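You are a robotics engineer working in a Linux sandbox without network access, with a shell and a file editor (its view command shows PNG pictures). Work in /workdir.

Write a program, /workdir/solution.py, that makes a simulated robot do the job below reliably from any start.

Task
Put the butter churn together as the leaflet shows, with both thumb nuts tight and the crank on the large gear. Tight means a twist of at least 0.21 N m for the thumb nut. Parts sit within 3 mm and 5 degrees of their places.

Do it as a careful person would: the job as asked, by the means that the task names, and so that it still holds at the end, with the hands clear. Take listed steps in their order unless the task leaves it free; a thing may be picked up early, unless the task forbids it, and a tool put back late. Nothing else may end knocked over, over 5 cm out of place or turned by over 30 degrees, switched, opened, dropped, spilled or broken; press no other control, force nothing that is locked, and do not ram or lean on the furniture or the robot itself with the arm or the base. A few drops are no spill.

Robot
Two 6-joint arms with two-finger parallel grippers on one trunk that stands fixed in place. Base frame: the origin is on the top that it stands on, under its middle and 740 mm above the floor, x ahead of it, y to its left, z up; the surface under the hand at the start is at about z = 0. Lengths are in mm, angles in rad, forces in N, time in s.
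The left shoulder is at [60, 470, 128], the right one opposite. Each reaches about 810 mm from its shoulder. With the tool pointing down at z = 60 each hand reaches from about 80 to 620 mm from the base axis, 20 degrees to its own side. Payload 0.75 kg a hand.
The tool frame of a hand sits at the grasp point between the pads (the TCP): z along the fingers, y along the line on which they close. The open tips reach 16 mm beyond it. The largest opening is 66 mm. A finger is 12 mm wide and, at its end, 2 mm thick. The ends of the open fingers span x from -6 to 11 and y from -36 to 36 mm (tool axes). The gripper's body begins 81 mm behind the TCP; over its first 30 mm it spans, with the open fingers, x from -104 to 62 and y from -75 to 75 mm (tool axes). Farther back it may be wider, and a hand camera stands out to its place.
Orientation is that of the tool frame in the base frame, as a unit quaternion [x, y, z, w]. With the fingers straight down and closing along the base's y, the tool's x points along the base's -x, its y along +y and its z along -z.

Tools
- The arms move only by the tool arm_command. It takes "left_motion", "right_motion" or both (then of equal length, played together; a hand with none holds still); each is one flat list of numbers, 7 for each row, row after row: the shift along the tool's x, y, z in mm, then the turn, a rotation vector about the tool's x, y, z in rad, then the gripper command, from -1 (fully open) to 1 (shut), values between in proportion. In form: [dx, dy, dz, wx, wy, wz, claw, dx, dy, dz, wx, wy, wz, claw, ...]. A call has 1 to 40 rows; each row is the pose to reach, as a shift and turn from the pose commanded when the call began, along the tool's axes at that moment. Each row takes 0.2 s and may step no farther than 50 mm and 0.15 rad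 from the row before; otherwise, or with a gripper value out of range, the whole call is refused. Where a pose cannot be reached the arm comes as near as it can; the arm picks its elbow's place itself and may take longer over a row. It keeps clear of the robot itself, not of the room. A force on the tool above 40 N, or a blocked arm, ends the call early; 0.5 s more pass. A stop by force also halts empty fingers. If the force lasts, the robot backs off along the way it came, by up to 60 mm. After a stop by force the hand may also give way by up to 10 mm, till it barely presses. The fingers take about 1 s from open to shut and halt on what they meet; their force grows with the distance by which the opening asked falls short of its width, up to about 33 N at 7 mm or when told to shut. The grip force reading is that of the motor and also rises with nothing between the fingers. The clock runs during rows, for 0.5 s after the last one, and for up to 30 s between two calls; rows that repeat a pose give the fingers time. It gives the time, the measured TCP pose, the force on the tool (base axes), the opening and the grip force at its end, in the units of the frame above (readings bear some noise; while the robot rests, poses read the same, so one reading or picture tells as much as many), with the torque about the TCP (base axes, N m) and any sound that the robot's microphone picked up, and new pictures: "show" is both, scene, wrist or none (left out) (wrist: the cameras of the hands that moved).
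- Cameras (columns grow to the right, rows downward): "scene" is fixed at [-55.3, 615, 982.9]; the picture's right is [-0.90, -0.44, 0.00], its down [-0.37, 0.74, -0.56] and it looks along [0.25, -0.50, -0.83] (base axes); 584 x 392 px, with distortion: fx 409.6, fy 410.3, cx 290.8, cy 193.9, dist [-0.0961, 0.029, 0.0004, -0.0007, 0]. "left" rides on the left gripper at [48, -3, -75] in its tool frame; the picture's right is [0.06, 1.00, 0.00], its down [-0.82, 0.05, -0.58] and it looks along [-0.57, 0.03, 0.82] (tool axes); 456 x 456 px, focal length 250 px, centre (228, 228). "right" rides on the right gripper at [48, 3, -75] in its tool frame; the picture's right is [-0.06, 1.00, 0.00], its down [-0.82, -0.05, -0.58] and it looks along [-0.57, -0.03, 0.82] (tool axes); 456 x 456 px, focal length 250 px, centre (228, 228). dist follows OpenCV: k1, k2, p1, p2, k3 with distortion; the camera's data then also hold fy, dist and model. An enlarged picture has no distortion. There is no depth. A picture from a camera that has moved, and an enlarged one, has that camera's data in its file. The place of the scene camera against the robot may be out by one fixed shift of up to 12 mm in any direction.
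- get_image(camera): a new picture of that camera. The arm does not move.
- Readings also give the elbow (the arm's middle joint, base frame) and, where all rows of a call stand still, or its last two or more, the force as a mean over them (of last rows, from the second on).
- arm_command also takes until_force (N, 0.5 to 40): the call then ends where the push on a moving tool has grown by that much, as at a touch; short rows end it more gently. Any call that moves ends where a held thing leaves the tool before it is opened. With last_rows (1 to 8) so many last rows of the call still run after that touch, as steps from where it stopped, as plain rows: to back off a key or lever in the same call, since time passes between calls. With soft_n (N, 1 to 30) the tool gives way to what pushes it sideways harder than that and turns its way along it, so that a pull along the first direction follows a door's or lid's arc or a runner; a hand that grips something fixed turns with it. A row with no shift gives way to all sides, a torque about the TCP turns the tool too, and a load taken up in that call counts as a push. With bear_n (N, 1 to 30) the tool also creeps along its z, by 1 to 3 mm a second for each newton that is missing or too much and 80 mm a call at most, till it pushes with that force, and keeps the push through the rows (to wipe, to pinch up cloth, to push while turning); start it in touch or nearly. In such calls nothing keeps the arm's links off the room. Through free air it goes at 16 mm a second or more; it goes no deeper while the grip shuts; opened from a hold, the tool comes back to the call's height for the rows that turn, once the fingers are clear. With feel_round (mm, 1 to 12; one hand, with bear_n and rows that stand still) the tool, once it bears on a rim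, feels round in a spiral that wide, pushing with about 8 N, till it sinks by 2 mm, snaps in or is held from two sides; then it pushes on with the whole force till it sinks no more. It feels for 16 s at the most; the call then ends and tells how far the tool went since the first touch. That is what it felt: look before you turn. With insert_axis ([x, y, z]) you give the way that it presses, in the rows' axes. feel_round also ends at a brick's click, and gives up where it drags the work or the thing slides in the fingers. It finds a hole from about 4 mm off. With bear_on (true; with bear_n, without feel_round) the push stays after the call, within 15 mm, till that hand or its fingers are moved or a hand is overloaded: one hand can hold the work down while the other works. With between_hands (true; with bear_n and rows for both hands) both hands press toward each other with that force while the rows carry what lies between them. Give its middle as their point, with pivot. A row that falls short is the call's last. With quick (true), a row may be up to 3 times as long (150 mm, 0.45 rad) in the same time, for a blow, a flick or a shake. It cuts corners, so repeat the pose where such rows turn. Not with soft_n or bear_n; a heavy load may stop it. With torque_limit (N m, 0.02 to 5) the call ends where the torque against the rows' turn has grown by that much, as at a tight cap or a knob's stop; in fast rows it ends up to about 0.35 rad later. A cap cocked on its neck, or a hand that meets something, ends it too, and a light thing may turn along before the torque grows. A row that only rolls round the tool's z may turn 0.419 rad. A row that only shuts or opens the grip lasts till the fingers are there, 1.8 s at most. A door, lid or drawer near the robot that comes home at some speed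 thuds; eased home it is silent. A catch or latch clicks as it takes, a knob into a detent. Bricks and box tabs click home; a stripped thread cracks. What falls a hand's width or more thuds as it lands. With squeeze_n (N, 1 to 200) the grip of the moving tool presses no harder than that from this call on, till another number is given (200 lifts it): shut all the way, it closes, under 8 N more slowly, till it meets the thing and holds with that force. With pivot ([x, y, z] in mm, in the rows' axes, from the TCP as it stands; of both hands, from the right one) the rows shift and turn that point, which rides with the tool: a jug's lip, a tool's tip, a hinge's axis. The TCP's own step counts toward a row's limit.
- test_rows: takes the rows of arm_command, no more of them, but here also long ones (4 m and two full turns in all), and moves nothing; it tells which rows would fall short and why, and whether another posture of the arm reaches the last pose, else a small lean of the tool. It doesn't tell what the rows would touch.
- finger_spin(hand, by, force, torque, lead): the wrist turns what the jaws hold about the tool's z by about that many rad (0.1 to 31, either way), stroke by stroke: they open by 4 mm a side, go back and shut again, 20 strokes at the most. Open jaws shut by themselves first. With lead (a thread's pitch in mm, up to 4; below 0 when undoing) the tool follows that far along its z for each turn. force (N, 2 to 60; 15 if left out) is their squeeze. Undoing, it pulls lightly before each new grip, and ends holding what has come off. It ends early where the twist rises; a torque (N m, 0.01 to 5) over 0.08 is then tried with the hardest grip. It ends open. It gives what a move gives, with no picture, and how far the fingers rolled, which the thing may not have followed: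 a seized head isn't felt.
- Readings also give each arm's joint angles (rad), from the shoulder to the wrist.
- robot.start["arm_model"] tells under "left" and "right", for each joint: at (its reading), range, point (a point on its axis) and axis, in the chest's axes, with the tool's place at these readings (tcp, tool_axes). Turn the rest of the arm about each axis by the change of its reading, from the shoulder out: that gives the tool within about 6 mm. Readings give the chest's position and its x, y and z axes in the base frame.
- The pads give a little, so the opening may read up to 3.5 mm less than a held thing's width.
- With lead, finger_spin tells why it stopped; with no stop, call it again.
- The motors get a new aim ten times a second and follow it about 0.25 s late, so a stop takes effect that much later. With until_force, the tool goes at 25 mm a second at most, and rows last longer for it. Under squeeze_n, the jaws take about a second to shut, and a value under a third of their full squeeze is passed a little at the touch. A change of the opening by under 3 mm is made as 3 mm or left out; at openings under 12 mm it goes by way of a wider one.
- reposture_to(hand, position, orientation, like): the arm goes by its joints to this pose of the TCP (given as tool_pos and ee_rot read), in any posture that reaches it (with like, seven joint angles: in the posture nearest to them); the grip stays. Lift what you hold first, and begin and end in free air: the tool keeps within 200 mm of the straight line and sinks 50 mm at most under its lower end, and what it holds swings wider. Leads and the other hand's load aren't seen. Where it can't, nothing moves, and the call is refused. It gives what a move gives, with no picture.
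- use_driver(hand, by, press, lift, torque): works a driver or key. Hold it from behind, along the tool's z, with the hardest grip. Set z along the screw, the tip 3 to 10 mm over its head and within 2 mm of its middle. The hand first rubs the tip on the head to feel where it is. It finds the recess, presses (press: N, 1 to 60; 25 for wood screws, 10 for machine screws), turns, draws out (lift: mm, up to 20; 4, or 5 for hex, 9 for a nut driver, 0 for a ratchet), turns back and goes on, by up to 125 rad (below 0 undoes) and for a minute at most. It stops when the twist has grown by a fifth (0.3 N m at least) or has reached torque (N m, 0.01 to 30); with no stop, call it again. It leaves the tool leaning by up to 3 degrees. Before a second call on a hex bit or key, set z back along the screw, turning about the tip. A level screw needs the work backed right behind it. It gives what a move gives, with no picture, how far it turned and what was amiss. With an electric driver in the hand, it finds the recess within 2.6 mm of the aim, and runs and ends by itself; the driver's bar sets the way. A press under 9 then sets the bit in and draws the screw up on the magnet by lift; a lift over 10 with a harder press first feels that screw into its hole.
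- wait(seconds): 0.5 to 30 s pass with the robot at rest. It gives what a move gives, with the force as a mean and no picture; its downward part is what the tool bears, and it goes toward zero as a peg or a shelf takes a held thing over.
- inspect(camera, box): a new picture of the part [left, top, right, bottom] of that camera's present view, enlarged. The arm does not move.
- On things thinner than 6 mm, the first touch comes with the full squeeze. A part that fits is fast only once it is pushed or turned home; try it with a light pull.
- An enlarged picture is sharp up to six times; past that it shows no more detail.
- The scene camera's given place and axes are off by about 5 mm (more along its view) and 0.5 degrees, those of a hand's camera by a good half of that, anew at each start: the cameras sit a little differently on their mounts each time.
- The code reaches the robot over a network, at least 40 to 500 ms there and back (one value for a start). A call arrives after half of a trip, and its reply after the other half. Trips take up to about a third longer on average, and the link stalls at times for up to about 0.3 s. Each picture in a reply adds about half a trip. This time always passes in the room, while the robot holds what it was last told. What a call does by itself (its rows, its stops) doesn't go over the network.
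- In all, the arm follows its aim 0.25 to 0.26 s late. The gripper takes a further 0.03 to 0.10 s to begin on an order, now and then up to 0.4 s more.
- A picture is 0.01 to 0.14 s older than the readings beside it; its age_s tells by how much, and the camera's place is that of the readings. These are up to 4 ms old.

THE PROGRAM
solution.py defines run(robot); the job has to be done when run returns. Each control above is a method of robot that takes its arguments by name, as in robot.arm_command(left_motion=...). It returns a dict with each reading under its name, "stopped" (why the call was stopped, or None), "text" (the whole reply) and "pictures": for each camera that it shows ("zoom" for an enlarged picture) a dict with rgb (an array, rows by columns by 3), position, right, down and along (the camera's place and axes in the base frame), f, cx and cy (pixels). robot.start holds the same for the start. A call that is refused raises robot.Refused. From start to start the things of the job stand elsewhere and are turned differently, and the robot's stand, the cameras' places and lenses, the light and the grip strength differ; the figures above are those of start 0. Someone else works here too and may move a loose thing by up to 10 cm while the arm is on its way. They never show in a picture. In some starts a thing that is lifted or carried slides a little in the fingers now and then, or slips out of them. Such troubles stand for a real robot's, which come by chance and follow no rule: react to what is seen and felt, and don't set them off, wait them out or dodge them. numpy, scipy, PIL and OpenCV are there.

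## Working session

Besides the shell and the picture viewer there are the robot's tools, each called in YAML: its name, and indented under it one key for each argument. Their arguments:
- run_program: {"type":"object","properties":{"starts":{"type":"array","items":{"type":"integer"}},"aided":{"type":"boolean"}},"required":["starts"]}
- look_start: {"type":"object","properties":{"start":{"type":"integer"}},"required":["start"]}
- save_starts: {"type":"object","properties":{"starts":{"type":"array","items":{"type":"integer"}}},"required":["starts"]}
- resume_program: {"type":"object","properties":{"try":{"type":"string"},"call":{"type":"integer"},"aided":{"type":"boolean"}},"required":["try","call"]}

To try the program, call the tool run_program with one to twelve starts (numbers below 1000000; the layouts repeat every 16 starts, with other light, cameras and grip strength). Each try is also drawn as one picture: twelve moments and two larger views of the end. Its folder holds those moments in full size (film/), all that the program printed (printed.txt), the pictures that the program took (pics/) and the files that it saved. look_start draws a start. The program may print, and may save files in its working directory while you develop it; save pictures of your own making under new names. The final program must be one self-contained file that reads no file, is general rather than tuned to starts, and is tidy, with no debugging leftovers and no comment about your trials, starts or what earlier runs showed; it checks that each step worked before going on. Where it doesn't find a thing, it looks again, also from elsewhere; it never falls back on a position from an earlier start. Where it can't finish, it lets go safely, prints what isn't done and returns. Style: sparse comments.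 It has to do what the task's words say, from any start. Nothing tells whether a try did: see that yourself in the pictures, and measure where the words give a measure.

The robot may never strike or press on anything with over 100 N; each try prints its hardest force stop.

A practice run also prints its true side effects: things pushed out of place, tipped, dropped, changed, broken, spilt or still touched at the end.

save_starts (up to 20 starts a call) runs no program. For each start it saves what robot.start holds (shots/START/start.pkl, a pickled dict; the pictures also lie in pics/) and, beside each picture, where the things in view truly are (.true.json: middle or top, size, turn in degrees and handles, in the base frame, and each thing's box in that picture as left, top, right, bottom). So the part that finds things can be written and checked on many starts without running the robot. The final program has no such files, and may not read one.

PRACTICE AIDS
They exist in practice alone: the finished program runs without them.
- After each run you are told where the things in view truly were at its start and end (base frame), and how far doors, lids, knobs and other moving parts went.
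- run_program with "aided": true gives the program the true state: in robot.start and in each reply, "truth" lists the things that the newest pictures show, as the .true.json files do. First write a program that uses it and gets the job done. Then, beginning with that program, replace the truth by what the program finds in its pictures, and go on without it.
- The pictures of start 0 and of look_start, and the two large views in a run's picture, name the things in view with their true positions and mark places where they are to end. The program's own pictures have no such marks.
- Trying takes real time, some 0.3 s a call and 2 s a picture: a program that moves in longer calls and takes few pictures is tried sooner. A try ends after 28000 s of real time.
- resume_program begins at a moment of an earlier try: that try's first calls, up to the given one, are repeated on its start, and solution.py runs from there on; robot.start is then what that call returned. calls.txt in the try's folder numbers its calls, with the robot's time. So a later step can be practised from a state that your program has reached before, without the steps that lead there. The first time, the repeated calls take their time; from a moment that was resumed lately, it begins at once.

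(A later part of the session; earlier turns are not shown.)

```bash
cd /workdir && sed -n '120,400p' runs/070_start156/log.txt | cut -c1-170; cat src/i_churn.py src/z_run.py
```

```text
    121 see l jar f251 n290 q0.93 m0.65 [ 0.12  0.05 -0.1 ] [ 0.03 -0.03  0.21]
    123 see l stand f251 n356 q0.94 m0.65 [-0.14  0.03  0.13] [-0.01  0.01  0.04]
    123 see l dasher f251 n297 q0.88 m0.42 [ 0.12 -0.11  0.76] [-0.04 -0.41 -0.08]
    123 see l jar f251 n245 q0.95 m0.66 [ 0.1  -0.05 -0.  ] [-0.07 -0.07  0.02]
  [lower] 123 (-0.7 0.1 0.3 | -0.3 0.0 yaw -0.3)
    124 dip to 5.0 from [-0.72  0.06  0.31 -0.3 ] got [-0.65  0.14  4.49 -0.27]
    128 dip to -3.5 from [ 0.9  -0.42  5.06 -0.24] got [-0.11  0.06  0.12 -0.32]
    129 see l stand f251 n352 q0.92 m0.64 [ 0.09 -0.11  0.08] [-0.   -0.03  0.  ]
    129 see l dasher f251 n298 q0.88 m0.40 [ 0.07 -0.03  0.55] [-0.   -0.31 -0.04]
    129 see l jar f251 n294 q0.95 m0.64 [ 0.11  0.11 -0.11] [ 0.05 -0.06  0.02]
    133 see l stand f348 n481 q0.95 m0.66 [ 0.08 -0.11  0.03] [ 0.01 -0.01  0.04]
    133 see l dasher f348 n301 q0.85 m0.61 [-0.49  0.13  0.61] [-0.06  0.49  0.06]
    133 see l jar f348 n481 q0.94 m0.73 [ 0.18  0.13 -0.23] [ 0.09 -0.07 -0.16]
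  [sits] 133 dasher True (-0.5 0.3 0.4 | -0.2 0.1 yaw -0.2)
== CHECKPOINT dasher call 133
=== STEP put the lid on 133
    138 see r stand f250 n415 q0.88 m0.52 [-8.33 -1.47  3.87] [-0.25  0.52 -0.1 ]
    138 see r dasher f250 n170 q0.88 m0.39 [ 0.43 -0.1  -1.17] [-0.17  0.24  0.04]
    138 see r jar f250 n272 q0.92 m0.55 [ 0.11 -0.49  0.95] [-0.13  0.05 -0.02]
    139 see r stand f300 n499 q0.92 m0.58 [ 0.09 -0.3   0.65] [-0.07  0.04 -0.01]
    139 see r stand f300 n499 q0.93 m0.58 [ 0.08 -0.18  0.38] [-0.05  0.01 -0.01]
  [plan] 139 left lid cost inf
  [plan] 139 right lid cost 10.1 lean 36 yaw 85
  [plan] 139 left lid cost inf
  [plan] 139 right lid cost 1.8 lean 0 yaw 85
  [plan] 139 right lid cost 2.9 lean 0 yaw 85
  [plan] 139 left lid cost 3.1 lean 0 yaw -75
  [plan] 139 right lid cost 4.0 lean 12 yaw 85
  [plan] 139 left lid cost 5.6 lean 12 yaw 135
  [plan] 139 right lid cost 2.8 lean 0 yaw 85
  [plan] 139 left lid cost 3.1 lean 0 yaw -75
  [plan] 139 right lid cost 2.8 lean 0 yaw 85
  [plan] 139 left lid cost 3.1 lean 0 yaw -90
    143 see r stand f250 n162 q0.80 m0.00 [ 2.16 10.55  0.88] [ 0.27  0.   -0.23]
    143 see r lid f250 n337 q0.99 m0.53 [-2.83  0.48  0.81] [ 0.2  -0.15 -0.28]
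    143 see r nut f250 n98 q0.21 m0.13 [-0.02 -0.08  0.05] [-0.05  0.01 -0.16]
    144 see r nut f1325 n109 q0.07 m0.08 [ 1.55  0.21 -0.28] [-0.21  0.08 -0.36]
  ## TROUBLE the nut is not where it was
Could not yet put the lid on: the nut is not where it was
    150 see r stand f250 n338 q0.88 m0.48 [-1.57  1.51  1.64] [ 0.42 -0.01  0.34]
    150 see r lid f250 n230 q0.89 m0.23 [-0.03  0.81  0.33] [ 0.04 -0.01  0.13]
    150 see r dasher f250 n135 q0.93 m0.47 [0.07 0.09 0.18] [ 0.05 -0.02  0.05]
    150 see r jar f250 n181 q0.95 m0.50 [ 0.16 -0.    0.62] [ 0.1  -0.07  0.02]
    150 see r small gear f250 n88 q0.51 m0.28 [-0.23  1.59  1.2 ] [ 0.12  0.07 -0.17]
    150 see r large gear f250 n146 q0.87 m0.50 [1.73 0.28 0.77] [ 0.   -0.09 -0.04]
    150 see r crank f250 n35 q0.40 m0.00 [ 0.11  0.01 -0.15] [-0.02 -0.06  0.02]
    151 examine nut f1499 n138 q1.00 (336.2 -368.8 6.5 | -0.0 -0.1 yaw 25.7)
  151 FOUND nut (336.2 -368.7 6.5 | -0.0 -0.5 yaw 25.7)
    154 see r stand f250 n393 q0.92 m0.55 [-0.14 -0.77  0.  ] [-0.09 -0.07 -0.15]
    154 see r dasher f250 n171 q0.91 m0.44 [0.11 0.03 0.03] [-0.04 -0.01  0.06]
    154 see r jar f250 n274 q0.88 m0.59 [ 0.17 -0.18 -0.02] [-0.08 -0.    0.04]
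    155 see r stand f296 n465 q0.94 m0.56 [ 0.07 -0.13  0.09] [-0.07 -0.03 -0.03]
    155 see r stand f296 n465 q0.94 m0.56 [ 0.05 -0.09  0.09] [-0.04 -0.02 -0.02]
  [plan] 155 left lid cost inf
  [plan] 155 right lid cost 10.4 lean 36 yaw 86
  [plan] 155 left lid cost inf
  [plan] 155 right lid cost 2.0 lean 0 yaw 86
  [plan] 155 right lid cost 3.4 lean 0 yaw 86
  [plan] 155 left lid cost 3.2 lean 0 yaw -90
  [plan] 155 right lid cost 4.3 lean 0 yaw 86
  [plan] 155 left lid cost 4.6 lean 0 yaw 180
  [plan] 155 right lid cost 3.7 lean 0 yaw 86
  [plan] 155 left lid cost 3.5 lean 0 yaw -75
  [plan] 155 right lid cost 3.4 lean 0 yaw 86
  [plan] 155 left lid cost 3.3 lean 0 yaw -90
    159 see r stand f250 n161 q0.83 m0.00 [0.74 2.27 0.32] [ 0.11  0.01 -0.03]
    159 see r lid f250 n342 q0.94 m0.48 [-0.24 -0.08  0.14] [ 0.14 -0.01 -0.04]
    159 see r nut f250 n134 q0.96 m0.80 [-0.28 -0.14 -2.22] [-0.89 -0.1  -0.08]
    160 see r lid f341 n419 q0.96 m0.49 [0.1  0.08 0.08] [ 0.12 -0.05  0.  ]
    162 see r lid f315 n396 q0.95 m0.58 [0.26 0.16 0.16] [ 0.17 -0.06  0.01]
  [seize] 166 w 35.3 gf 32.8 off [ 0.84  0.22  0.15 -0.08 -0.06 -0.3 ]
    168 see r lid f251 n283 q0.95 m0.71 [0.18 0.14 0.2 ] [ 0.21  0.03 -0.05]
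  [gauge] 168 True w 35.3 in hand (64.2 0.0 22.7 | 0.0 0.3 yaw -179.6)
    173 see r lid f251 n283 q0.94 m0.68 [-0.02  0.   -0.1 ] [ 0.04 -0.14  0.04]
  [gauge] 173 True w 35.3 in hand (64.2 -0.0 22.6 | 0.2 0.3 yaw -179.7)
    174 see r lid f250 n283 q0.94 m0.66 [-0.01  0.02 -0.06] [0.01 0.04 0.02]
    176 see r lid f251 n283 q0.95 m0.62 [-0.02 -0.01 -0.09] [ 0.05  0.05 -0.04]
  [approach] 176 (0.7 -0.6 15.5 | 0.1 0.1 yaw -90.2) want yaw 270
    178 see r lid f251 n283 q0.95 m0.63 [ 0.   -0.02 -0.01] [ 0.04 -0.01  0.01]
    180 see r stand f251 n33 q0.88 m0.00 [-0.14 -0.49 -0.47] [-0.03 -0.03  0.04]
    180 see r lid f251 n283 q0.96 m0.65 [0.01 0.02 0.02] [ 0.   -0.01 -0.01]
  [lower] 180 (0.8 0.8 0.7 | 0.2 0.2 yaw -90.1)
    184 see r stand f250 n64 q0.77 m0.00 [ 0.2  -0.32 -0.17] [-0.02 -0.02  0.02]
    184 see r lid f250 n344 q0.96 m0.50 [-0.63  0.27 -0.29] [0.22 0.28 0.1 ]
  [plan] 184 left lid cost 3.5 lean 0 yaw -90
  [plan] 184 right lid cost inf
    191 see l stand f250 n143 q0.97 m0.00 [ 1.22 -2.03 -0.78] [-0.07 -0.08  0.24]
    191 see l lid f250 n335 q0.07 m0.02 [ 0.23 -0.45  0.22] [ 0.02 -0.02 -0.37]
    191 see l nut f250 n42 q0.90 m0.38 [ 0.31  0.06 -1.69] [-0.11  0.25  0.11]
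    191 see l large gear f250 n178 q0.72 m0.31 [ 0.23 -0.32  0.89] [-0.01  0.08 -0.01]
    191 see l crank f250 n103 q0.70 m0.05 [ 0.13 -0.02  1.36] [ 0.31 -0.33  0.  ]
    192 see l lid f349 n423 q0.06 m0.01 [-0.65 -0.37 -0.18] [-0.    0.01 -0.2 ]
  ## TROUBLE the lid is not where it was
Could not yet put the lid on: the lid is not where it was
    201 see r stand f250 n311 q0.97 m0.55 [-3.43 -1.57 -1.36] [-0.43  0.48  0.12]
    201 see r jar f250 n97 q0.92 m0.58 [ 0.08 -0.12  0.1 ] [-0.02  0.15  0.03]
    201 see r nut f250 n39 q0.97 m0.70 [-0.57  0.29 -0.35] [ 0.21  0.05 -0.02]
    201 see r small gear f250 n74 q0.54 m0.17 [-0.1   0.02  0.98] [0.14 0.07 0.03]
    201 see r large gear f250 n153 q0.90 m0.37 [ 0.08  0.02 -0.12] [-0.03  0.1   0.  ]
    202 examine lid f455 n522 q0.98 (117.4 -20.2 -0.4 | -0.6 0.1 yaw -89.9)
  202 FOUND lid (117.5 -20.3 0.1 | -0.7 0.1 yaw -89.9)
    205 see r stand f250 n353 q0.94 m0.51 [-0.71 -1.07 -0.22] [-0.11  0.06  0.01]
    205 see r dasher f250 n152 q0.88 m0.44 [0.2  0.15 0.11] [-0.01 -0.03  0.01]
    205 see r jar f250 n272 q0.77 m0.51 [-0.02  0.16 -0.17] [-0.02  0.07  0.  ]
    206 see r stand f301 n428 q0.93 m0.56 [-0.11 -0.1  -0.02] [-0.06  0.03  0.01]
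    206 see r stand f301 n429 q0.93 m0.56 [-0.05 -0.06 -0.  ] [-0.03  0.02  0.01]
  [plan] 206 left lid cost inf
  [plan] 206 right lid cost inf
  [plan] 206 left lid cost inf
  [plan] 206 right lid cost inf
  [plan] 206 left lid cost inf
  [plan] 206 left lid cost inf
  [plan] 206 left lid cost inf
  [plan] 206 left lid cost inf
  [plan] 206 left lid cost inf
  [plan] 206 left lid cost inf
  [plan] 206 left lid cost inf
  [plan] 206 left lid cost inf
  [plan] 206 left lid cost inf
  [plan] 206 left lid cost inf
  [plan] 206 left lid cost inf
  [plan] 206 left lid cost inf
  [plan] 206 left lid cost inf
  [plan] 206 left lid cost inf
  [plan] 206 left lid cost inf
  [plan] 206 left lid cost inf
  [plan] 206 left lid cost inf
  [plan] 206 left lid cost inf
  [plan] 206 left lid cost inf
  [plan] 206 left lid cost inf
  [plan] 206 left lid cost inf
  [plan] 206 left lid cost inf
  [plan] 206 left lid cost inf
  [plan] 206 left lid cost inf
  [plan] 206 left lid cost inf
  [plan] 206 left lid cost inf
  [plan] 206 left lid cost inf
  [plan] 206 left lid cost inf
  [plan] 206 left lid cost inf
  [plan] 206 left lid cost inf
  [plan] 206 left lid cost inf
  [plan] 206 right lid cost inf
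  [plan] 206 left lid cost inf
  [plan] 206 left lid cost inf
  [plan] 206 left lid cost inf
  [plan] 206 left lid cost inf
  [plan] 206 left lid cost inf
  [plan] 206 left lid cost inf
  [plan] 206 left lid cost inf
  [plan] 206 left lid cost inf
  [plan] 206 left lid cost inf
  [plan] 206 left lid cost inf
  [plan] 206 left lid cost inf
  [plan] 206 left lid cost inf
  [plan] 206 left lid cost inf
  [plan] 206 left lid cost inf
  [plan] 206 left lid cost inf
  [plan] 206 left lid cost inf
  [plan] 206 left lid cost inf
  [plan] 206 left lid cost inf
  [plan] 206 left lid cost inf
  [plan] 206 left lid cost inf
  [plan] 206 left lid cost inf
  [plan] 206 left lid cost inf
  [plan] 206 left lid cost inf
  [plan] 206 left lid cost inf
  [plan] 206 left lid cost inf
  [plan] 206 left lid cost inf
  [plan] 206 left lid cost inf
  [plan] 206 left lid cost inf
  [plan] 206 left lid cost inf
  [plan] 206 left lid cost inf
  ## TROUBLE the lid cannot be taken hold of
Could not yet put the lid on: the lid cannot be taken hold of
    208 see r stand f250 n352 q0.93 m0.50 [ 0.18 -0.13  0.02] [-0.02  0.01 -0.02]
    208 see r dasher f250 n150 q0.92 m0.42 [ 0.06  0.14 -0.01] [ 0.03 -0.04 -0.01]
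    208 see r jar f250 n271 q0.80 m0.50 [-0.01  0.15 -0.14] [ 0.01  0.04 -0.11]
    209 see r stand f303 n433 q0.96 m0.56 [ 0.03 -0.12 -0.  ] [-0.03 -0.01  0.01]
    209 see r stand f303 n433 q0.96 m0.56 [ 0.02 -0.06 -0.  ] [-0.03 -0.    0.  ]
  [plan] 209 left lid cost inf
  [plan] 209 right lid cost inf
  [plan] 209 left lid cost inf
  [plan] 209 right lid cost inf
  [plan] 209 left lid cost inf
  [plan] 209 left lid cost inf
  [plan] 209 left lid cost inf
  [plan] 209 left lid cost inf
  [plan] 209 left lid cost inf
  [plan] 209 left lid cost inf
  [plan] 209 left lid cost inf
  [plan] 209 left lid cost inf
  [plan] 209 left lid cost inf
  [plan] 209 left lid cost inf
  [plan] 209 left lid cost inf
  [plan] 209 left lid cost inf
  [plan] 209 left lid cost inf
  [plan] 209 left lid cost inf
  [plan] 209 left lid cost inf
  [plan] 209 left lid cost inf
  [plan] 209 left lid cost inf
  [plan] 209 left lid cost inf
  [plan] 209 left lid cost inf
  [plan] 209 left lid cost inf
  [plan] 209 left lid cost inf
  [plan] 209 left lid cost inf
  [plan] 209 left lid cost inf
  [plan] 209 left lid cost inf
  [plan] 209 left lid cost inf
  [plan] 209 left lid cost inf
  [plan] 209 left lid cost inf
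  [plan] 209 left lid cost inf
  [plan] 209 left lid cost inf
  [plan] 209 left lid cost inf
  [plan] 209 left lid cost inf
  [plan] 209 right lid cost inf
  [plan] 209 left lid cost inf
  [plan] 209 left lid cost inf
  [plan] 209 left lid cost inf
  [plan] 209 left lid cost inf
  [plan] 209 left lid cost inf
  [plan] 209 left lid cost inf
  [plan] 209 left lid cost inf
  [plan] 209 left lid cost inf
  [plan] 209 left lid cost inf
  [plan] 209 left lid cost inf
  [plan] 209 left lid cost inf
  [plan] 209 left lid cost inf
  [plan] 209 left lid cost inf
  [plan] 209 left lid cost inf
  [plan] 209 left lid cost inf
  [plan] 209 left lid cost inf
  [plan] 209 left lid cost inf
  [plan] 209 left lid cost inf
  [plan] 209 left lid cost inf
  [plan] 209 left lid cost inf
  [plan] 209 left lid cost inf
  [plan] 209 left lid cost inf
  [plan] 209 left lid cost inf
  [plan] 209 left lid cost inf
  [plan] 209 left lid cost inf
  [plan] 209 left lid cost inf
  [plan] 209 left lid cost inf
  [plan] 209 left lid cost inf
  [plan] 209 left lid cost inf
  [plan] 209 left lid cost inf
  ## TROUBLE the lid cannot be taken hold of
Could not yet put the lid on: the lid cannot be taken hold of
    211 see r stand f250 n347 q0.90 m0.49 [-0.27 -0.13  0.13] [0.01 0.   0.02]
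    211 see r dasher f250 n152 q0.90 m0.43 [0.09 0.13 0.03] [ 0.01 -0.01  0.03]
    211 see r jar f250 n273 q0.76 m0.48 [-0.    0.08  0.06] [ 0.05  0.02 -0.01]
    212 see r stand f301 n423 q0.94 m0.53 [-0.21 -0.29  0.13] [-0.02  0.02 -0.02]
    212 see r stand f301 n423 q0.95 m0.53 [-0.11 -0.2   0.12] [-0.01  0.   -0.03]
  [plan] 212 left lid cost inf
  [plan] 212 right lid cost inf
  [plan] 212 left lid cost inf
  [plan] 212 right lid cost inf
  [plan] 212 left lid cost inf
  [plan] 212 left lid cost inf
  [plan] 212 left lid cost inf
  [plan] 212 left lid cost inf
  [plan] 212 left lid cost inf
  [plan] 212 left lid cost inf
  [plan] 212 left lid cost inf
  [plan] 212 left lid cost inf
  [plan] 212 left lid cost inf
  [plan] 212 left lid cost inf
  [plan] 212 left lid cost inf
  [plan] 212 left lid cost inf
  [plan] 212 left lid cost inf
  [plan] 212 left lid cost inf
  [plan] 212 left lid cost inf
  [plan] 212 left lid cost inf
  [plan] 212 left lid cost inf
  [plan] 212 left lid cost inf
  [plan] 212 left lid cost inf
  [plan] 212 left lid cost inf
  [plan] 212 left lid cost inf
  [plan] 212 left lid cost inf
  [plan] 212 left lid cost inf
  [plan] 212 left lid cost inf
  [plan] 212 left lid cost inf


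# ---------------------------------------------------------------- the job

class Churn(Hands):
    LID_Z = SHOULDER_Z - SPIGOT - 0.3
    NUT_DOWN, NUT_START, PITCH = LID_Z + LID_TOP, 154.5, 1.25
    SWING, FACET, TIGHT, AWKWARD = 7 * PI / 8, PI / 4, 0.34, 9.3

    def __init__(self, robot):
        super().__init__(robot)
        self.stand, self.lid, self.dasher, self.jar, *self.nuts, self.small, self.large, self.crank = self.things[:9]
        self.posts = [-POST_X, POST_X]

    # Bringing a part to its seat.

    def route_of(self, part, seat):
        """A plan, and the place on the table where it is to end if it does not lead to the seat."""
        plan = self.best_plan(part, seat)
        for taker, bearable in zip(self.nearest_arms(seat.centre()), (self.AWKWARD, 3 * self.AWKWARD)):
            if plan[0] > bearable:
                cost, first, rest = self.relay(part, seat, taker)
                if cost < plan[0]:
                    return first, rest
        if plan[0] == np.inf:
            raise Trouble("the %s cannot be taken hold of" % part.kind)
        return plan, None

    def fetch(self, part, seat):
        """Pick a part up, after righting it or putting it within reach if need be; gives the arm that holds it."""
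        for _ in range(5):
            if tilt_of(part.world()) > 35 * DEG:
                self.right(part)
                continue
            (_, hold, grasp, arm), rest = self.route_of(part, seat)
            self.pick(arm, part, hold, grasp, max(seat.entry + 12 if part.fitted else 0, 30))
            if rest is None:
                return arm
            self.place(arm, rest)
            self.look(arm)
        raise Trouble("the %s cannot be brought within reach" % part.kind)

    def sits(self, arm, part, seat):
        """Look whether a part that has been let go is in its seat."""
        for doubt in (0, 3, 6):
            if doubt:
                part.loosen(spread(doubt, doubt, doubt, 2 * doubt))
                T = self.vantage(arm, seat.centre()[:3, 3], 200 + part.shape.radius, 15 * DEG, RNG.uniform(-PI, PI))
                if T is not None:
                    self.travel(arm, T)
            if self.watch(arm, seat, part)[part]:
                misfit = seat.misfit(part.world())
                if norm(misfit[:2, 3]) < 2.5 and abs(misfit[2, 3]) < 2.8 and tilt_of(misfit) < 4 * DEG:
                    return True
                if doubt:
                    return False
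        self.lose(part, "is not in its place")

    def empty_hands(self):
        for arm in self.arms:
            if arm.held:
                self.set_down(arm)

    def preview(self, part, seat):
        """Study a seat with an empty hand, since the part will hide it."""
        for arm in self.nearest_arms(part.world()):
            T = self.vantage(arm, seat.centre()[:3, 3], 170 + part.shape.radius + max(seat.entry - 20, 0), 15 * DEG)
            if T is not None:
                self.travel(arm, T)
                self.check_stand(arm)
                if seat.base in (self.dasher, self.large):
                    seat.base.loosen(spread(0.3, 0, 0, 12))
                view = self.close_up(arm, apply(seat.centre(), rod(35 + part.shape.radius, 0, 20)))
                if self.observe(arm, view, seat.base, 3000) is not None:
                    self.orient(arm, view, seat.base)
                    self.observe(arm, view, seat.base)
                return

    def fit(self, part, seat_of):
        """One go at a part; True once it is seen to sit."""
        self.find_missing()
        self.empty_hands()
        self.find_missing()
        self.preview(part, seat_of())
        seat = seat_of()
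        arm = self.fetch(part, seat)
        self.place(arm, seat)
        return self.sits(arm, part, seat)

    # The seats.

    def jar_seat(self):
        depth = BASE_Z - RECESS_Z
        return Seat(self.stand, (0, 0, RECESS_Z), depth, [(depth - 0.3, None)])

    def dasher_seat(self):
        return Seat(self.stand, (0, 0, RECESS_Z + JAR_FLOOR), JAR_TOP - JAR_FLOOR)

    def lid_seat(self):
        shaft = RECESS_Z + JAR_FLOOR + DASHER_TOP - self.LID_Z
        rims = [(shaft - 1.5, self.dasher), (STUD_Z - self.LID_Z - SPIGOT - 1.5, None)]
        return Seat(self.stand, (0, 0, self.LID_Z), shaft, rims, (0, PI))

    def nut_seat(self, post):
        entry = STUD_Z - self.NUT_START
        return Seat(self.stand, (post, 0, self.NUT_START), entry, [(entry - 1, None)])

    def small_seat(self):
        height = self.NUT_DOWN - RECESS_Z - JAR_FLOOR
        entry = DASHER_TOP - height
        return Seat(self.dasher, (0, 0, height), entry, [(entry - 0.5, None)], np.arange(4) * PI / 2)

    def large_seat(self):
        phase = (PI - yaw_of(inv(self.lid.world()) @ self.small.world()) * SMALL_TEETH) / LARGE_TEETH
        entry, meshing = PIN_TOP - LID_TOP, phase + np.arange(LARGE_TEETH) * 2 * PI / LARGE_TEETH
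        return Seat(self.lid, (0, PIN_Y, LID_TOP), entry, [(entry - 0.5, None)], meshing)

    def crank_seat(self):
        return Seat(self.large, (0, 0, HUB_TOP), 13.6, [(13, None)], np.arange(4) * PI / 2, flat(CRANK_HOLE, 0, 0))

    # The thumb nuts.

    def spare_reach(self, arm, post):
        T = pose(apply(self.stand.world(), (post, 0, self.NUT_START + 32)) - arm.tool.errors[9:12], pointing(0))
        return arm.linkage.stretch(T)

    def screwing_arm(self, post):
        return max(self.arms, key=lambda arm: self.spare_reach(arm, post))

    def draw_near(self, k):
        """If no hand can stand upright over a stud, take that end of the stand a little nearer."""
        self.find_missing()
        nut, post = self.nuts[k], self.posts[k]
        arm = self.screwing_arm(post)
        spare = self.spare_reach(arm, post)
        if spare > (4 if nut.fitted else 7):
            return True
        way = (arm.linkage.shoulder - apply(self.stand.world(), (post, 0, 0))) * (1, 1, 0)
        handle, holds = (nut, None) if nut.fitted else (self.stand, [Hold((post, 0, self.NUT_DOWN + 4), 8, spare=18)])
        cost, hold, grasp, _ = self.plan(arm, handle, None, holds)
        if cost == np.inf:
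            raise Trouble("a post is out of reach")
        self.seize(arm, handle, hold, grasp)
        start = arm.tool.world()
        goal = pose(way / norm(way) * min(1.1 * (14 - spare), 24)) @ start
        for T in (raised(start, 8), raised(goal, 8), goal):
            arm.straight(T, 2, False)
        arm.relax()
        arm.grip(hold.opening)
        x, y, _ = (arm.tool.world() - start)[:3, 3] @ self.stand.world()[:3, :3]
        self.stand.local = self.stand.local @ flat(post + x, y, 0, np.sign(post) * y / 160) @ flat(-post, 0, 0)
        self.stand.loosen(spread(4, 0, 0, 3), pose((post, 0, 0)))
        arm.rise(40)
        self.check_stand(arm)
        return False

    def straddle(self, arm, nut, angle):
        """Stand the open fingers upright round the nut, with the wrist rolled to angle."""
        arm.roll(angle, 0.4)
        for doubt in (1, 0.3):
            self.stand.loosen(spread(doubt, 0, 0, doubt))
            nut.loosen(spread(0, 0.4 * doubt, 0, 8 * doubt))
            if not any(self.watch(arm, self.nut_seat(nut.local[0, 3]), nut).values()):
                self.lose(self.stand, "is not where it was")
            if doubt == 1:
                upright = pointing(yaw_of(arm.tool.world() @ pose(R=rot_y(PI))))
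                arm.settle(pose(apply(nut.world(), (0, 0, 21)), upright), 0.8)

    def tighten(self, arm):
        """Turn on in small steps with the hardest grip; gives the greatest twist."""
        arm.grip(0, squeeze_n=200)
        peak = 0.0
        for _ in range(28):
            if peak < self.TIGHT and arm.roll(arm.command[5] + 0.04, 0.02):
                peak = max(peak, arm.twist())
        arm.roll(arm.tool.q[5] + arm.sag[5], 0.1)
        return peak

    def screw(self, k):
        """Run a nut down its stud stroke by stroke, and tighten it."""
        if not self.draw_near(k) or not (self.nuts[k].fitted or self.fit_nut(k)):
            return False
        nut, post = self.nuts[k], self.posts[k]
        arm, hold = self.screwing_arm(post), Hold((0, 0, 5), 27, spare=11, pad=0, leans=[0])
        arm.grip(hold.opening)
        room = self.room(arm)
        T = min((nut.world() @ grasp for _, grasp in hold.grasps()),
                key=lambda T: room.cost(T) + norm(arm.tool.inverse(T) - arm.tool.q))
        self.travel(arm, raised(T, 18))
        self.look(arm)
        self.watch(arm, self.nut_seat(post), nut)
        nut.put(self.stand, flat(post, 0, nut.local[2, 3], yaw_of(nut.local)), spread(0.2, 1, 0.5, 5))
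        arm.settle(pose(apply(nut.world(), (0, 0, 34)), T[:3, :3]), 1.5)
        arm.straight(pose(apply(nut.world(), (0, 0, 21)), T[:3, :3]), 5)
        snug = False
        for _ in range(16):
            self.straddle(arm, nut, wrap(arm.tool.q[5], self.FACET) - self.FACET if snug else -self.SWING)
            left, start = nut.local[2, 3] - self.NUT_DOWN, arm.tool.q[5]
            if snug:
                twist = self.tighten(arm)
                done, snug = twist > 0.29 and left < 2, twist > 0.15
            else:
                arm.grip(0, squeeze_n=20)
                done, snug = False, not arm.roll(self.SWING, 0.2 if left > 2.5 else 0.12, torque_limit=0.1)
            turned = arm.tool.q[5] - start
            nut.local = nut.local @ flat(0, 0, -self.PITCH * turned / (2 * PI), -turned)
            arm.grip(hold.opening)
            if done:
                arm.rise(30)
                arm.zero()
                return True
        raise Trouble("the nut does not come tight")

    # The steps.

    def begin(self):
        for arm in self.arms:
            self.park(arm)
        self.survey(self.things)
        self.things = [thing for thing in self.things if thing.known or thing.kind != "tray"]
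        return True

    def fit_lid(self):
        if not self.fit(self.lid, self.lid_seat):
            return False
        shaft = flat(*self.lid.local[:2, 3], RECESS_Z + JAR_FLOOR, yaw_of(self.dasher.local))
        self.dasher.put(self.stand, shaft, spread(0.5, 0.5, 0.1, 4))
        self.posts.sort(key=lambda x: apply(self.stand.world(), (x, 0, 0))[1])
        self.nuts.sort(key=lambda nut: nut.world()[1, 3])
        return True

    def fit_nut(self, k):
        return self.fit(self.nuts[k], partial(self.nut_seat, self.posts[k]))

    def steps(self):
        yield "find the parts", self.begin
        yield "put the jar in the stand", partial(self.fit, self.jar, self.jar_seat)
        yield "put the dasher in the jar", partial(self.fit, self.dasher, self.dasher_seat)
        yield "put the lid on", self.fit_lid
        for k, which in enumerate(("first", "second")):
            yield "reach the %s stud" % which, partial(self.draw_near, k)
            yield "put on the %s thumb nut" % which, partial(self.fit_nut, k)
            yield "tighten the %s thumb nut" % which, partial(self.screw, k)
        yield "put on the small gear", partial(self.fit, self.small, self.small_seat)
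        yield "put on the large gear", partial(self.fit, self.large, self.large_seat)
        yield "put on the crank", partial(self.fit, self.crank, self.crank_seat)

    def recover(self):
        """After a mishap: find out what the hands still hold, and bring them clear."""
        for arm in self.arms:
            if arm.held and arm.width < 1.5:
                arm.held.forget()
                arm.held = None
            if arm.held or arm.tool.world()[2, 3] < 300:
                arm.relax()
                if not arm.held and arm.opening == 0:
                    arm.grip(min(arm.width + 14, arm.WIDEST))
                arm.rise(40)

    def persist(self, name, attempt, goes=8):
        """Try a step till it is seen to have worked, each time a little differently."""
        mishap = False
        for go in range(goes):
            self.whim = min(go, 2)
            try:
                if mishap:
                    self.recover()
                mishap = False
                if attempt():
                    return
            except (Trouble, ValueError, self.robot.Refused) as trouble:
                print("Could not yet %s: %s" % (name, trouble))
                mishap = True
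        raise Halt("no try worked")

    def withdraw(self):
        """Set down whatever is still held, and bring both hands clear."""
        self.recover()
        if self.whim < 2:
            self.empty_hands()
        for arm in self.arms:
            if arm.held:
                self.let_down(arm)
            self.park(arm)
        return True


def run(robot):
    churn = Churn(robot)
    steps = list(churn.steps())
    try:
        while steps:
            churn.persist(*steps[0])
            del steps[0]
    except Halt as halt:
        print("Stopped, as %s. Not done: %s." % (halt, "; ".join(name for name, _ in steps)))
    try:
        churn.persist("withdraw", churn.withdraw, 4)
    except Halt:
        print("The hands could not be brought to rest.")
    if not steps:
        print("The churn is assembled.")
```

View /workdir/runs/070_start156/film.png

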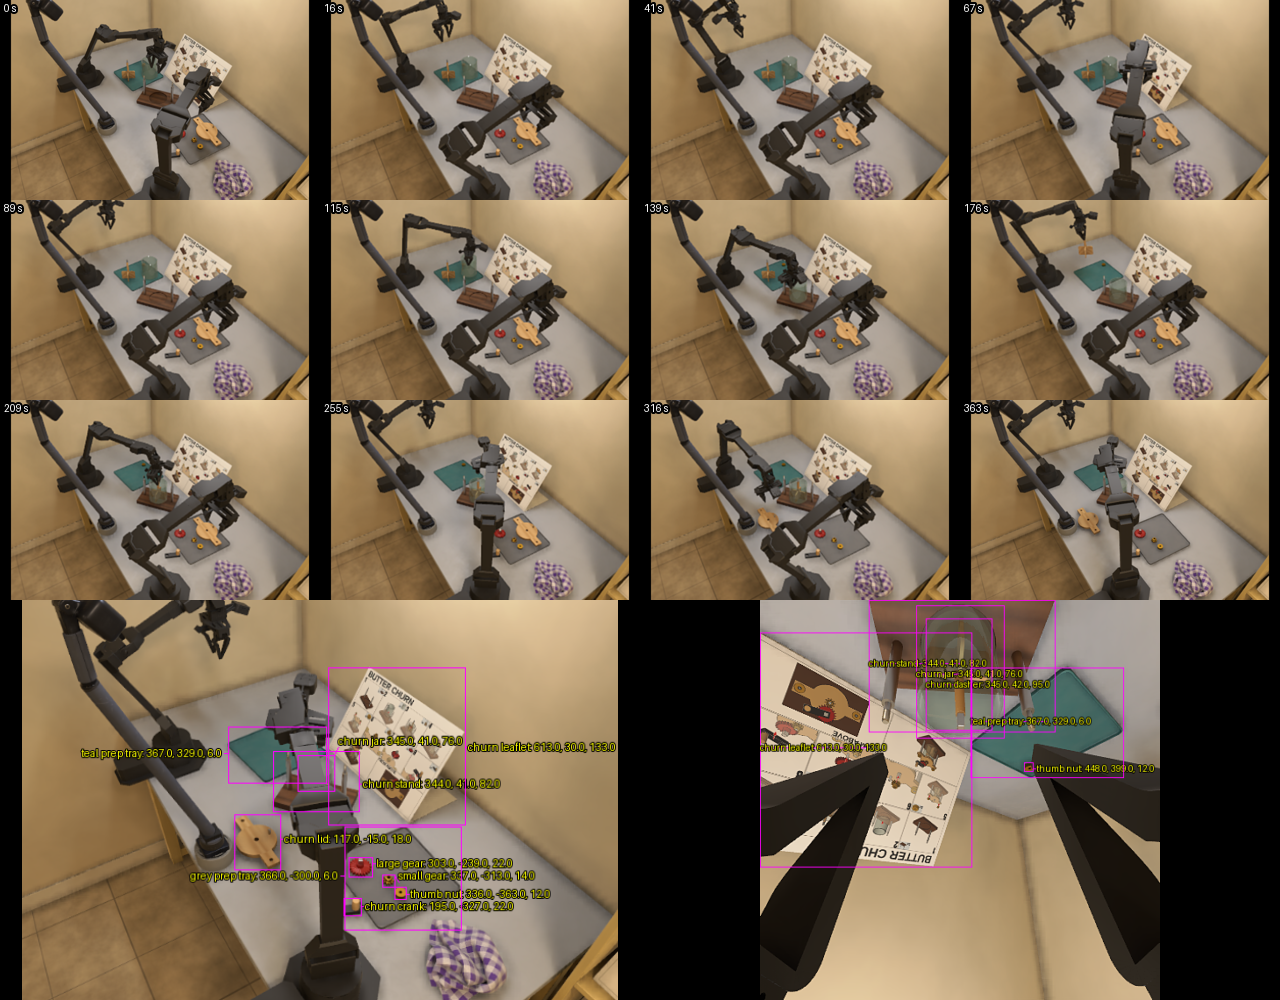

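```bash
cd /workdir && ls runs/070_start156/film runs/070_start156/pics | head -40; sed -n '170,215p' runs/070_start156/calls.txt | cut -c1-200; cat src/d_arm.py; cat dev/synth.py
```

```text
runs/070_start156/film:
00_0s.png
01_16s.png
02_41s.png
03_67s.png
04_89s.png
05_115s.png
06_139s.png
07_176s.png
08_209s.png
09_255s.png
10_316s.png
11_363s.png

runs/070_start156/pics:
000_left.json
000_left.png
000_right.json
000_right.png
000_scene.json
000_scene.png
012_left.json
012_left.png
013_zoom.json
013_zoom.png
014_zoom.json
014_zoom.png
015_zoom.json
015_zoom.png
017_zoom.json
017_zoom.png
018_zoom.json
018_zoom.png
022_left.json
022_left.png
023_zoom.json
023_zoom.png
024_zoom.json
024_zoom.png
025_zoom.json
170 281.0 s arm_command
171 284.4 s arm_command
172 286.1 s arm_command
173 286.2 s inspect
174 286.6 s get_image
175 288.6 s arm_command
176 288.6 s inspect
177 290.9 s arm_command
178 290.9 s inspect
179 293.0 s arm_command
180 293.1 s inspect
181 294.1 s arm_command
182 295.5 s arm_command
183 297.5 s arm_command
184 297.6 s get_image
185 299.6 s arm_command
186 301.1 s arm_command
187 306.4 s arm_command
188 307.4 s arm_command
189 312.8 s arm_command
190 314.6 s arm_command
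191 314.7 s get_image
192 315.5 s inspect
193 316.5 s arm_command
194 318.5 s arm_command
195 320.3 s arm_command
196 325.3 s arm_command
197 326.3 s arm_command
198 331.2 s arm_command
199 332.2 s arm_command
200 333.8 s arm_command
201 333.9 s get_image
202 335.1 s inspect
203 341.6 s arm_command
204 342.6 s arm_command
205 342.7 s get_image
206 343.1 s inspect
207 346.7 s arm_command
208 346.7 s get_image
209 347.2 s inspect
210 350.9 s arm_command
211 350.9 s get_image
212 351.4 s inspect
213 354.8 s arm_command
214 354.9 s get_image
215 355.3 s inspect


# ---------------------------------------------------------------- moving an arm

def camera_mount(side):
    s = 1 if side == "left" else -1
    right, along = np.array([0.06 * s, 0.9982, 0]), np.array([-0.5738, 0.0346 * s, 0.8183])
    axes = Rotation.from_matrix(np.c_[right, np.cross(along, right), along]).as_matrix()
    return pose((47.5, -3 * s, -75.7), axes)


class Arm:
    """Moves are given in joint readings; the commands allow for each joint's sag and play."""

    PLAY, LOADED_PLAY = np.array([(2.7, 3.2, 4.5, 2.2, 3.2, 2.2), (0, 8.3, 0, 0, 0, 0)]) / 1000
    DROOP = np.array([0, 18, 8, 35, 18, 0]) / 1000
    WIDEST = 66.0

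    def __init__(self, robot, belief, side):
        self.robot, self.side = robot, side
        self.linkage = Linkage(robot.start, side)
        self.tool = Tool(belief, self.linkage)
        self.camera = Frame(belief, self.tool, camera_mount(side), spread(3, 3, 0.4, 0.4))
        self.read(robot.start)
        self.command, self.sag, self.friction = self.tool.q, np.zeros(6), np.ones(6)
        self.opening, self.held, self.adrift = self.WIDEST, None, True
        self.easy_bend, self.keep_off = 0.0, 118.0

    def read(self, reply):
        T = pose(reply[self.side + "_tool_pos"], Rotation.from_quat(reply[self.side + "_ee_rot"]).as_matrix())
        self.tool.follow(self.linkage.blend(T, reply[self.side + "_joint angles"]))
        self.width = reply[self.side + "_grip_width"]
        self.reply = reply

    def strain(self, q):
        """Small in an easy posture, infinite near a joint's end or a singular posture."""
        bend = q[2] - self.linkage.crook
        spare = min((q - self.linkage.limits[:, 0]).min(), (self.linkage.limits[:, 1] - q).min(),
                    bend - 0.15, q[4] - 0.3, 1.6 - abs(q[3]), 1.9 - abs(q[0]))
        return np.inf if spare < 0.07 else 0.25 / spare + 0.1 * q[5] ** 2 + 20 * max(self.easy_bend - bend, 0)

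    def play(self, rows, goal, **options):
        """Play rows that end at the commanded joints goal; tells whether they ran to their end."""
        motion = np.c_[rows, np.full(len(rows), 1 - 2 * self.opening / self.WIDEST)].ravel().tolist()
        self.read(self.robot.arm_command(**{self.side + "_motion": motion}, **options))
        ran = not self.reply["stopped"] and "out of reach" not in self.reply["text"]
        if not ran:
            self.sag, self.adrift = -self.DROOP * self.linkage.levers(self.tool.q), True
        if "force" in (self.reply["stopped"] or "") and self.tool.q[2] - self.linkage.crook < 0.7:
            self.easy_bend = 0.8
        if "robot's body" in self.reply["text"]:
            self.keep_off += 2
        self.command = goal if ran else self.tool.q + self.sag
        return ran

    def send(self, commands, **options):
        for first in range(0, len(commands), 40):
            batch, back = commands[first:first + 40], inv(self.linkage.forward(self.command))
            if not self.play([step_of(back @ self.linkage.forward(q)) for q in batch], batch[-1], **options):
                raise Trouble("the %s arm was stopped: %s" % (self.side, self.reply["stopped"] or "out of reach"))

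    def roll(self, angle, rate, **options):
        """Turn the last joint alone to angle, by rate a row; tells whether it got there."""
        marks = np.linspace(self.command[5], angle, 2 + int(abs(angle - self.command[5]) / rate))[1:]
        for batch in np.array_split(marks, 1 + len(marks) // 40):
            rows = [(0, 0, 0, 0, 0, mark - self.command[5]) for mark in batch]
            if not self.play(rows, np.r_[self.command[:5], batch[-1]], **options):
                return False
        return True

    def twist(self):
        """The torque that resists a roll, in N m."""
        return -self.tool.world()[:3, 2] @ self.reply[self.side + "_torque"]

    def follow(self, path, pace=28.0, learn=True):
        """Go along a path of joint readings, easing in and out. pace is in mm a row."""
        path = np.array([self.tool.q, *path])
        if path[:, 2].min() < min(self.linkage.crook + 0.12, path[0, 2]):
            raise Trouble("the %s arm does not reach so far" % self.side)
        poses = [self.linkage.forward(q) for q in path]
        steps = np.array([step_of(inv(a) @ b) for a, b in zip(poses, poses[1:])])
        # A quick elbow in a stretched arm would read as a great force.
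        turns = np.maximum(norm(steps[:, 3:], axis=1), abs(np.diff(path[:, 2])))
        lengths = np.maximum(norm(steps[:, :3], axis=1), 300 * turns + 1e-6)
        along = np.r_[0, np.cumsum(lengths)]
        count = int(along[-1] / pace) + (1 if along[-1] < 4 else 3)
        speed = np.minimum(np.minimum(np.arange(count) + 1, count - np.arange(count)), 3)
        marks = along[-1] * np.cumsum(speed) / speed.sum()
        path = np.array([np.interp(marks, along, joint) for joint in path.T]).T
        stands, levers, commands = self.tool.q, self.linkage.levers(self.tool.q), []
        play = self.friction * (self.PLAY + self.LOADED_PLAY * abs(self.linkage.levers(path[-1])))
        side = before = ((self.command - stands - self.sag) / play).clip(-0.5, 0.5)
        for q in path:
            moving = abs(q - stands) > 0.0007
            side = np.where(moving, np.sign(q - stands), side)
            stands = np.where(moving, q, stands)
            sag = self.sag - self.DROOP * (self.linkage.levers(q) - levers)
            commands.append(q + sag + side * play)
        self.send(self.gentle(commands + commands[-1:]))
        self.sag, miss = sag, (path[-1] - self.tool.q).clip(-0.02, 0.02)
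        if learn and along[-1] > 40:
            self.sag += 0.7 * miss
            self.friction += 0.3 * (1 - self.friction)
        elif learn:
            self.sag += 0.3 * miss
            self.friction = (self.friction * (1 + 0.25 * miss * side * (side * before < 0) / play)).clip(0.4, 1.5)

    def gentle(self, commands):
        """Put in rows wherever one step would be too long."""
        rows = []
        for a, b in zip([self.command] + commands, commands):
            t = step_of(inv(self.linkage.forward(a)) @ self.linkage.forward(b))
            rows += list(np.linspace(a, b, 2 + int(max(norm(t[:3]) / 42, norm(t[3:]) / 0.125)))[1:])
        return rows

    def line_to(self, T):
        here = self.tool.world()
        shift, swing = T[:3, 3] - here[:3, 3], turn_of(T[:3, :3] @ here[:3, :3].T)
        shares = np.linspace(0, 1, 2 + int(norm(shift) / 10 + norm(swing) / 0.1))[1:]
        return [self.tool.inverse(pose(here[:3, 3] + s * shift, turn(s * swing) @ here[:3, :3])) for s in shares]

    def straight(self, T, pace=12.0, learn=True):
        self.follow(self.line_to(T), pace, learn)

    def rise(self, height, pace=12.0):
        """Go straight up by height, or as far as the arm reaches."""
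        path = list(takewhile(lambda q: self.strain(q) < np.inf, self.line_to(raised(self.tool.world(), height))))
        if path:
            self.follow(path, pace)

    def travel(self, stops, pace):
        for q in stops:
            count = int(abs(q - self.tool.q).max() / 0.05)
            if count or q is stops[-1]:
                self.follow(np.linspace(self.tool.q, q, count + 2)[1:], pace)

    def settle(self, T, within=1.0, tries=5):
        for _ in range(tries):
            error = step_of(inv(self.tool.world()) @ T)
            if norm(error[:3]) < within and norm(error[3:]) < within / 80:
                break
            self.straight(T)

    def zero(self):
        """Have the commanded pose set outright, since rows only tell how it changes."""
        T = self.linkage.forward(self.command)
        self.read(self.robot.reposture_to(hand=self.side, position=T[:3, 3].tolist(),
                                          orientation=Rotation.from_matrix(T[:3, :3]).as_quat().tolist(),
                                          like=list(self.reply[self.side + "_joint angles"])))
        self.adrift = False

    def relax(self):
        """Command the pose where the arm stands, so that it pushes on nothing."""
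        self.send(self.gentle([self.tool.q + self.sag]))

    def grip(self, opening, **options):
        self.opening = opening
        self.send([self.command] * 3, **options)
import sys
src = open('/workdir/dev/plans.py').read().split("if __name__")[0]
exec(src)
def overlap(a, b, m):
    pa, pb = a.points()[:, :2], b.points()[:, :2]
    s = max((pa @ planes(pb)[:, :2].T + planes(pb)[:, 2]).min(0).max(), (pb @ planes(pa)[:, :2].T + planes(pa)[:, 2]).min(0).max())
    return s < m
def make(seed):
    rng = np.random.default_rng(seed)
    B = load(seed % 16)
    for t in B.things:
        if not t.known: t.put(None, flat(330, 480, 4) if t.kind == 'nut' else flat(100, 900, 0), np.zeros(6)); t.known = True
    g = pose((rng.uniform(-20, 20), rng.uniform(-30, 30), 0))
    for t in B.things: t.local = g @ t.local
    for t in B.things[:9]:
        old = t.local
        for _ in range(30):
            j = 30 if t.kind == 'stand' else 25
            t.local = flat(*(old[:2, 3] + rng.uniform(-j, j, 2)), old[2, 3], rng.uniform(-PI, PI) if t.kind != 'lid' else yaw_of(old) + rng.choice([0, PI]) + rng.normal(0, .2))
            if t.local[0, 3] < (425 if t.kind == 'stand' else 485) and not any(overlap(t, o, 12) for o in B.things if o is not t and (o.kind != 'tray' or t.kind == 'stand')): break
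        else: t.local = old
    for a in B.arms:
        a.tool.errors[:6] = rng.normal(0, 1.3 * DEG, 6)
        x, y, _ = a.linkage.shoulder
        a.tool.q = a.tool.inverse(pose((x + 200, y, 330), pointing(0)))
    return B
def simulate(seed):
    B = make(seed); out = []; t0 = time.process_time(); s0 = B.stand.world().copy()
    def route(arm, T, tag):
        goal = arm.tool.inverse(T)
        try: B.room(arm).route(goal)
        except Trouble: out.append('NOROUTE-' + tag)
        arm.tool.q = goal
    def carry(arm, part, hold, grasp, seat):
        arm.width = hold.opening
        route(arm, raised(part.world() @ grasp, 50), 'to' + part.kind)
        yaw = B.placing(Room(arm, B.things, hold.opening, part, inv(grasp)), grasp, seat)[1]
        arm.tool.q = arm.tool.inverse(raised(part.world() @ grasp, 30))
        part.put(arm.tool, inv(grasp), np.zeros(6)); arm.held = part; arm.width = hold.width
        route(arm, seat.world(yaw, seat.entry + 15) @ grasp, 'with' + part.kind)
        arm.held = None; arm.width = hold.opening
        arm.tool.q = arm.tool.inverse(seat.world(yaw, 45 + seat.entry / 2) @ grasp)
        return yaw
    def fit(part, seat_of):
        seat = seat_of(); tag = ''
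        try:
            for _ in range(4):
                (cost, hold, grasp, arm), rest = B.route_of(part, seat)
                if not rest: break
                part.put(None, rest.world(carry(arm, part, hold, grasp, rest)), np.zeros(6)); tag += '*' + arm.side[0]
            else: cost = np.inf
        except Trouble: cost = np.inf
        if cost == np.inf: out.append('%s%s FAIL@%d,%d' % (part.kind, tag, *part.world()[:2, 3])); yaw = seat.turns[0]
        else:
            yaw = carry(arm, part, hold, grasp, seat)
            lean = 180 - tilt_of(grasp) / DEG
            out.append('%s%s %s%.0f%s' % (part.kind[:3], tag, arm.side[0], cost, ' L%.0f' % lean if lean > 1 else ''))
        part.put(B.stand, inv(B.stand.world()) @ seat.world(yaw), np.zeros(6)); part.fitted = True
        return True
    def draw_near(k):
        post = B.posts[k]
        for _ in range(6):
            arm = B.screwing_arm(post); spare = B.spare_reach(arm, post)
            if spare > 7: return True
            way = (arm.linkage.shoulder - apply(B.stand.world(), (post, 0, 0))) * (1, 1, 0)
            c = B.plan(arm, B.stand, None, [Hold((post, 0, B.NUT_DOWN + 4), 8, spare=18)])[0]
            out.append('drag(%.0f)%s' % (spare, 'FAIL' if c == np.inf else ''))
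            x, y, _ = way / norm(way) * min(1.1 * (14 - spare), 24) @ B.stand.world()[:3, :3]
            B.stand.local = B.stand.local @ flat(post + x, y, 0, np.sign(post) * y / 160) @ flat(-post, 0, 0)
        return True
    B.fit = fit; B.draw_near = draw_near; B.screw = lambda k: B.nuts[k].put(B.stand, flat(B.posts[k], 0, B.NUT_DOWN), np.zeros(6))
    for name, step_ in B.steps():
        if name != 'find the parts': step_()
    d = inv(s0) @ B.stand.world()
    print(seed, 'stand %d,%d,%d moved %.0f/%.0f' % (*s0[:2, 3], yaw_of(s0) / DEG, norm(d[:2, 3]), yaw_of(d) / DEG), '| '.join(out), 't%.0f' % (time.process_time() - t0), flush=True)
if __name__ == '__main__':
    for seed in range(int(sys.argv[1]), int(sys.argv[2])): simulate(seed)
```

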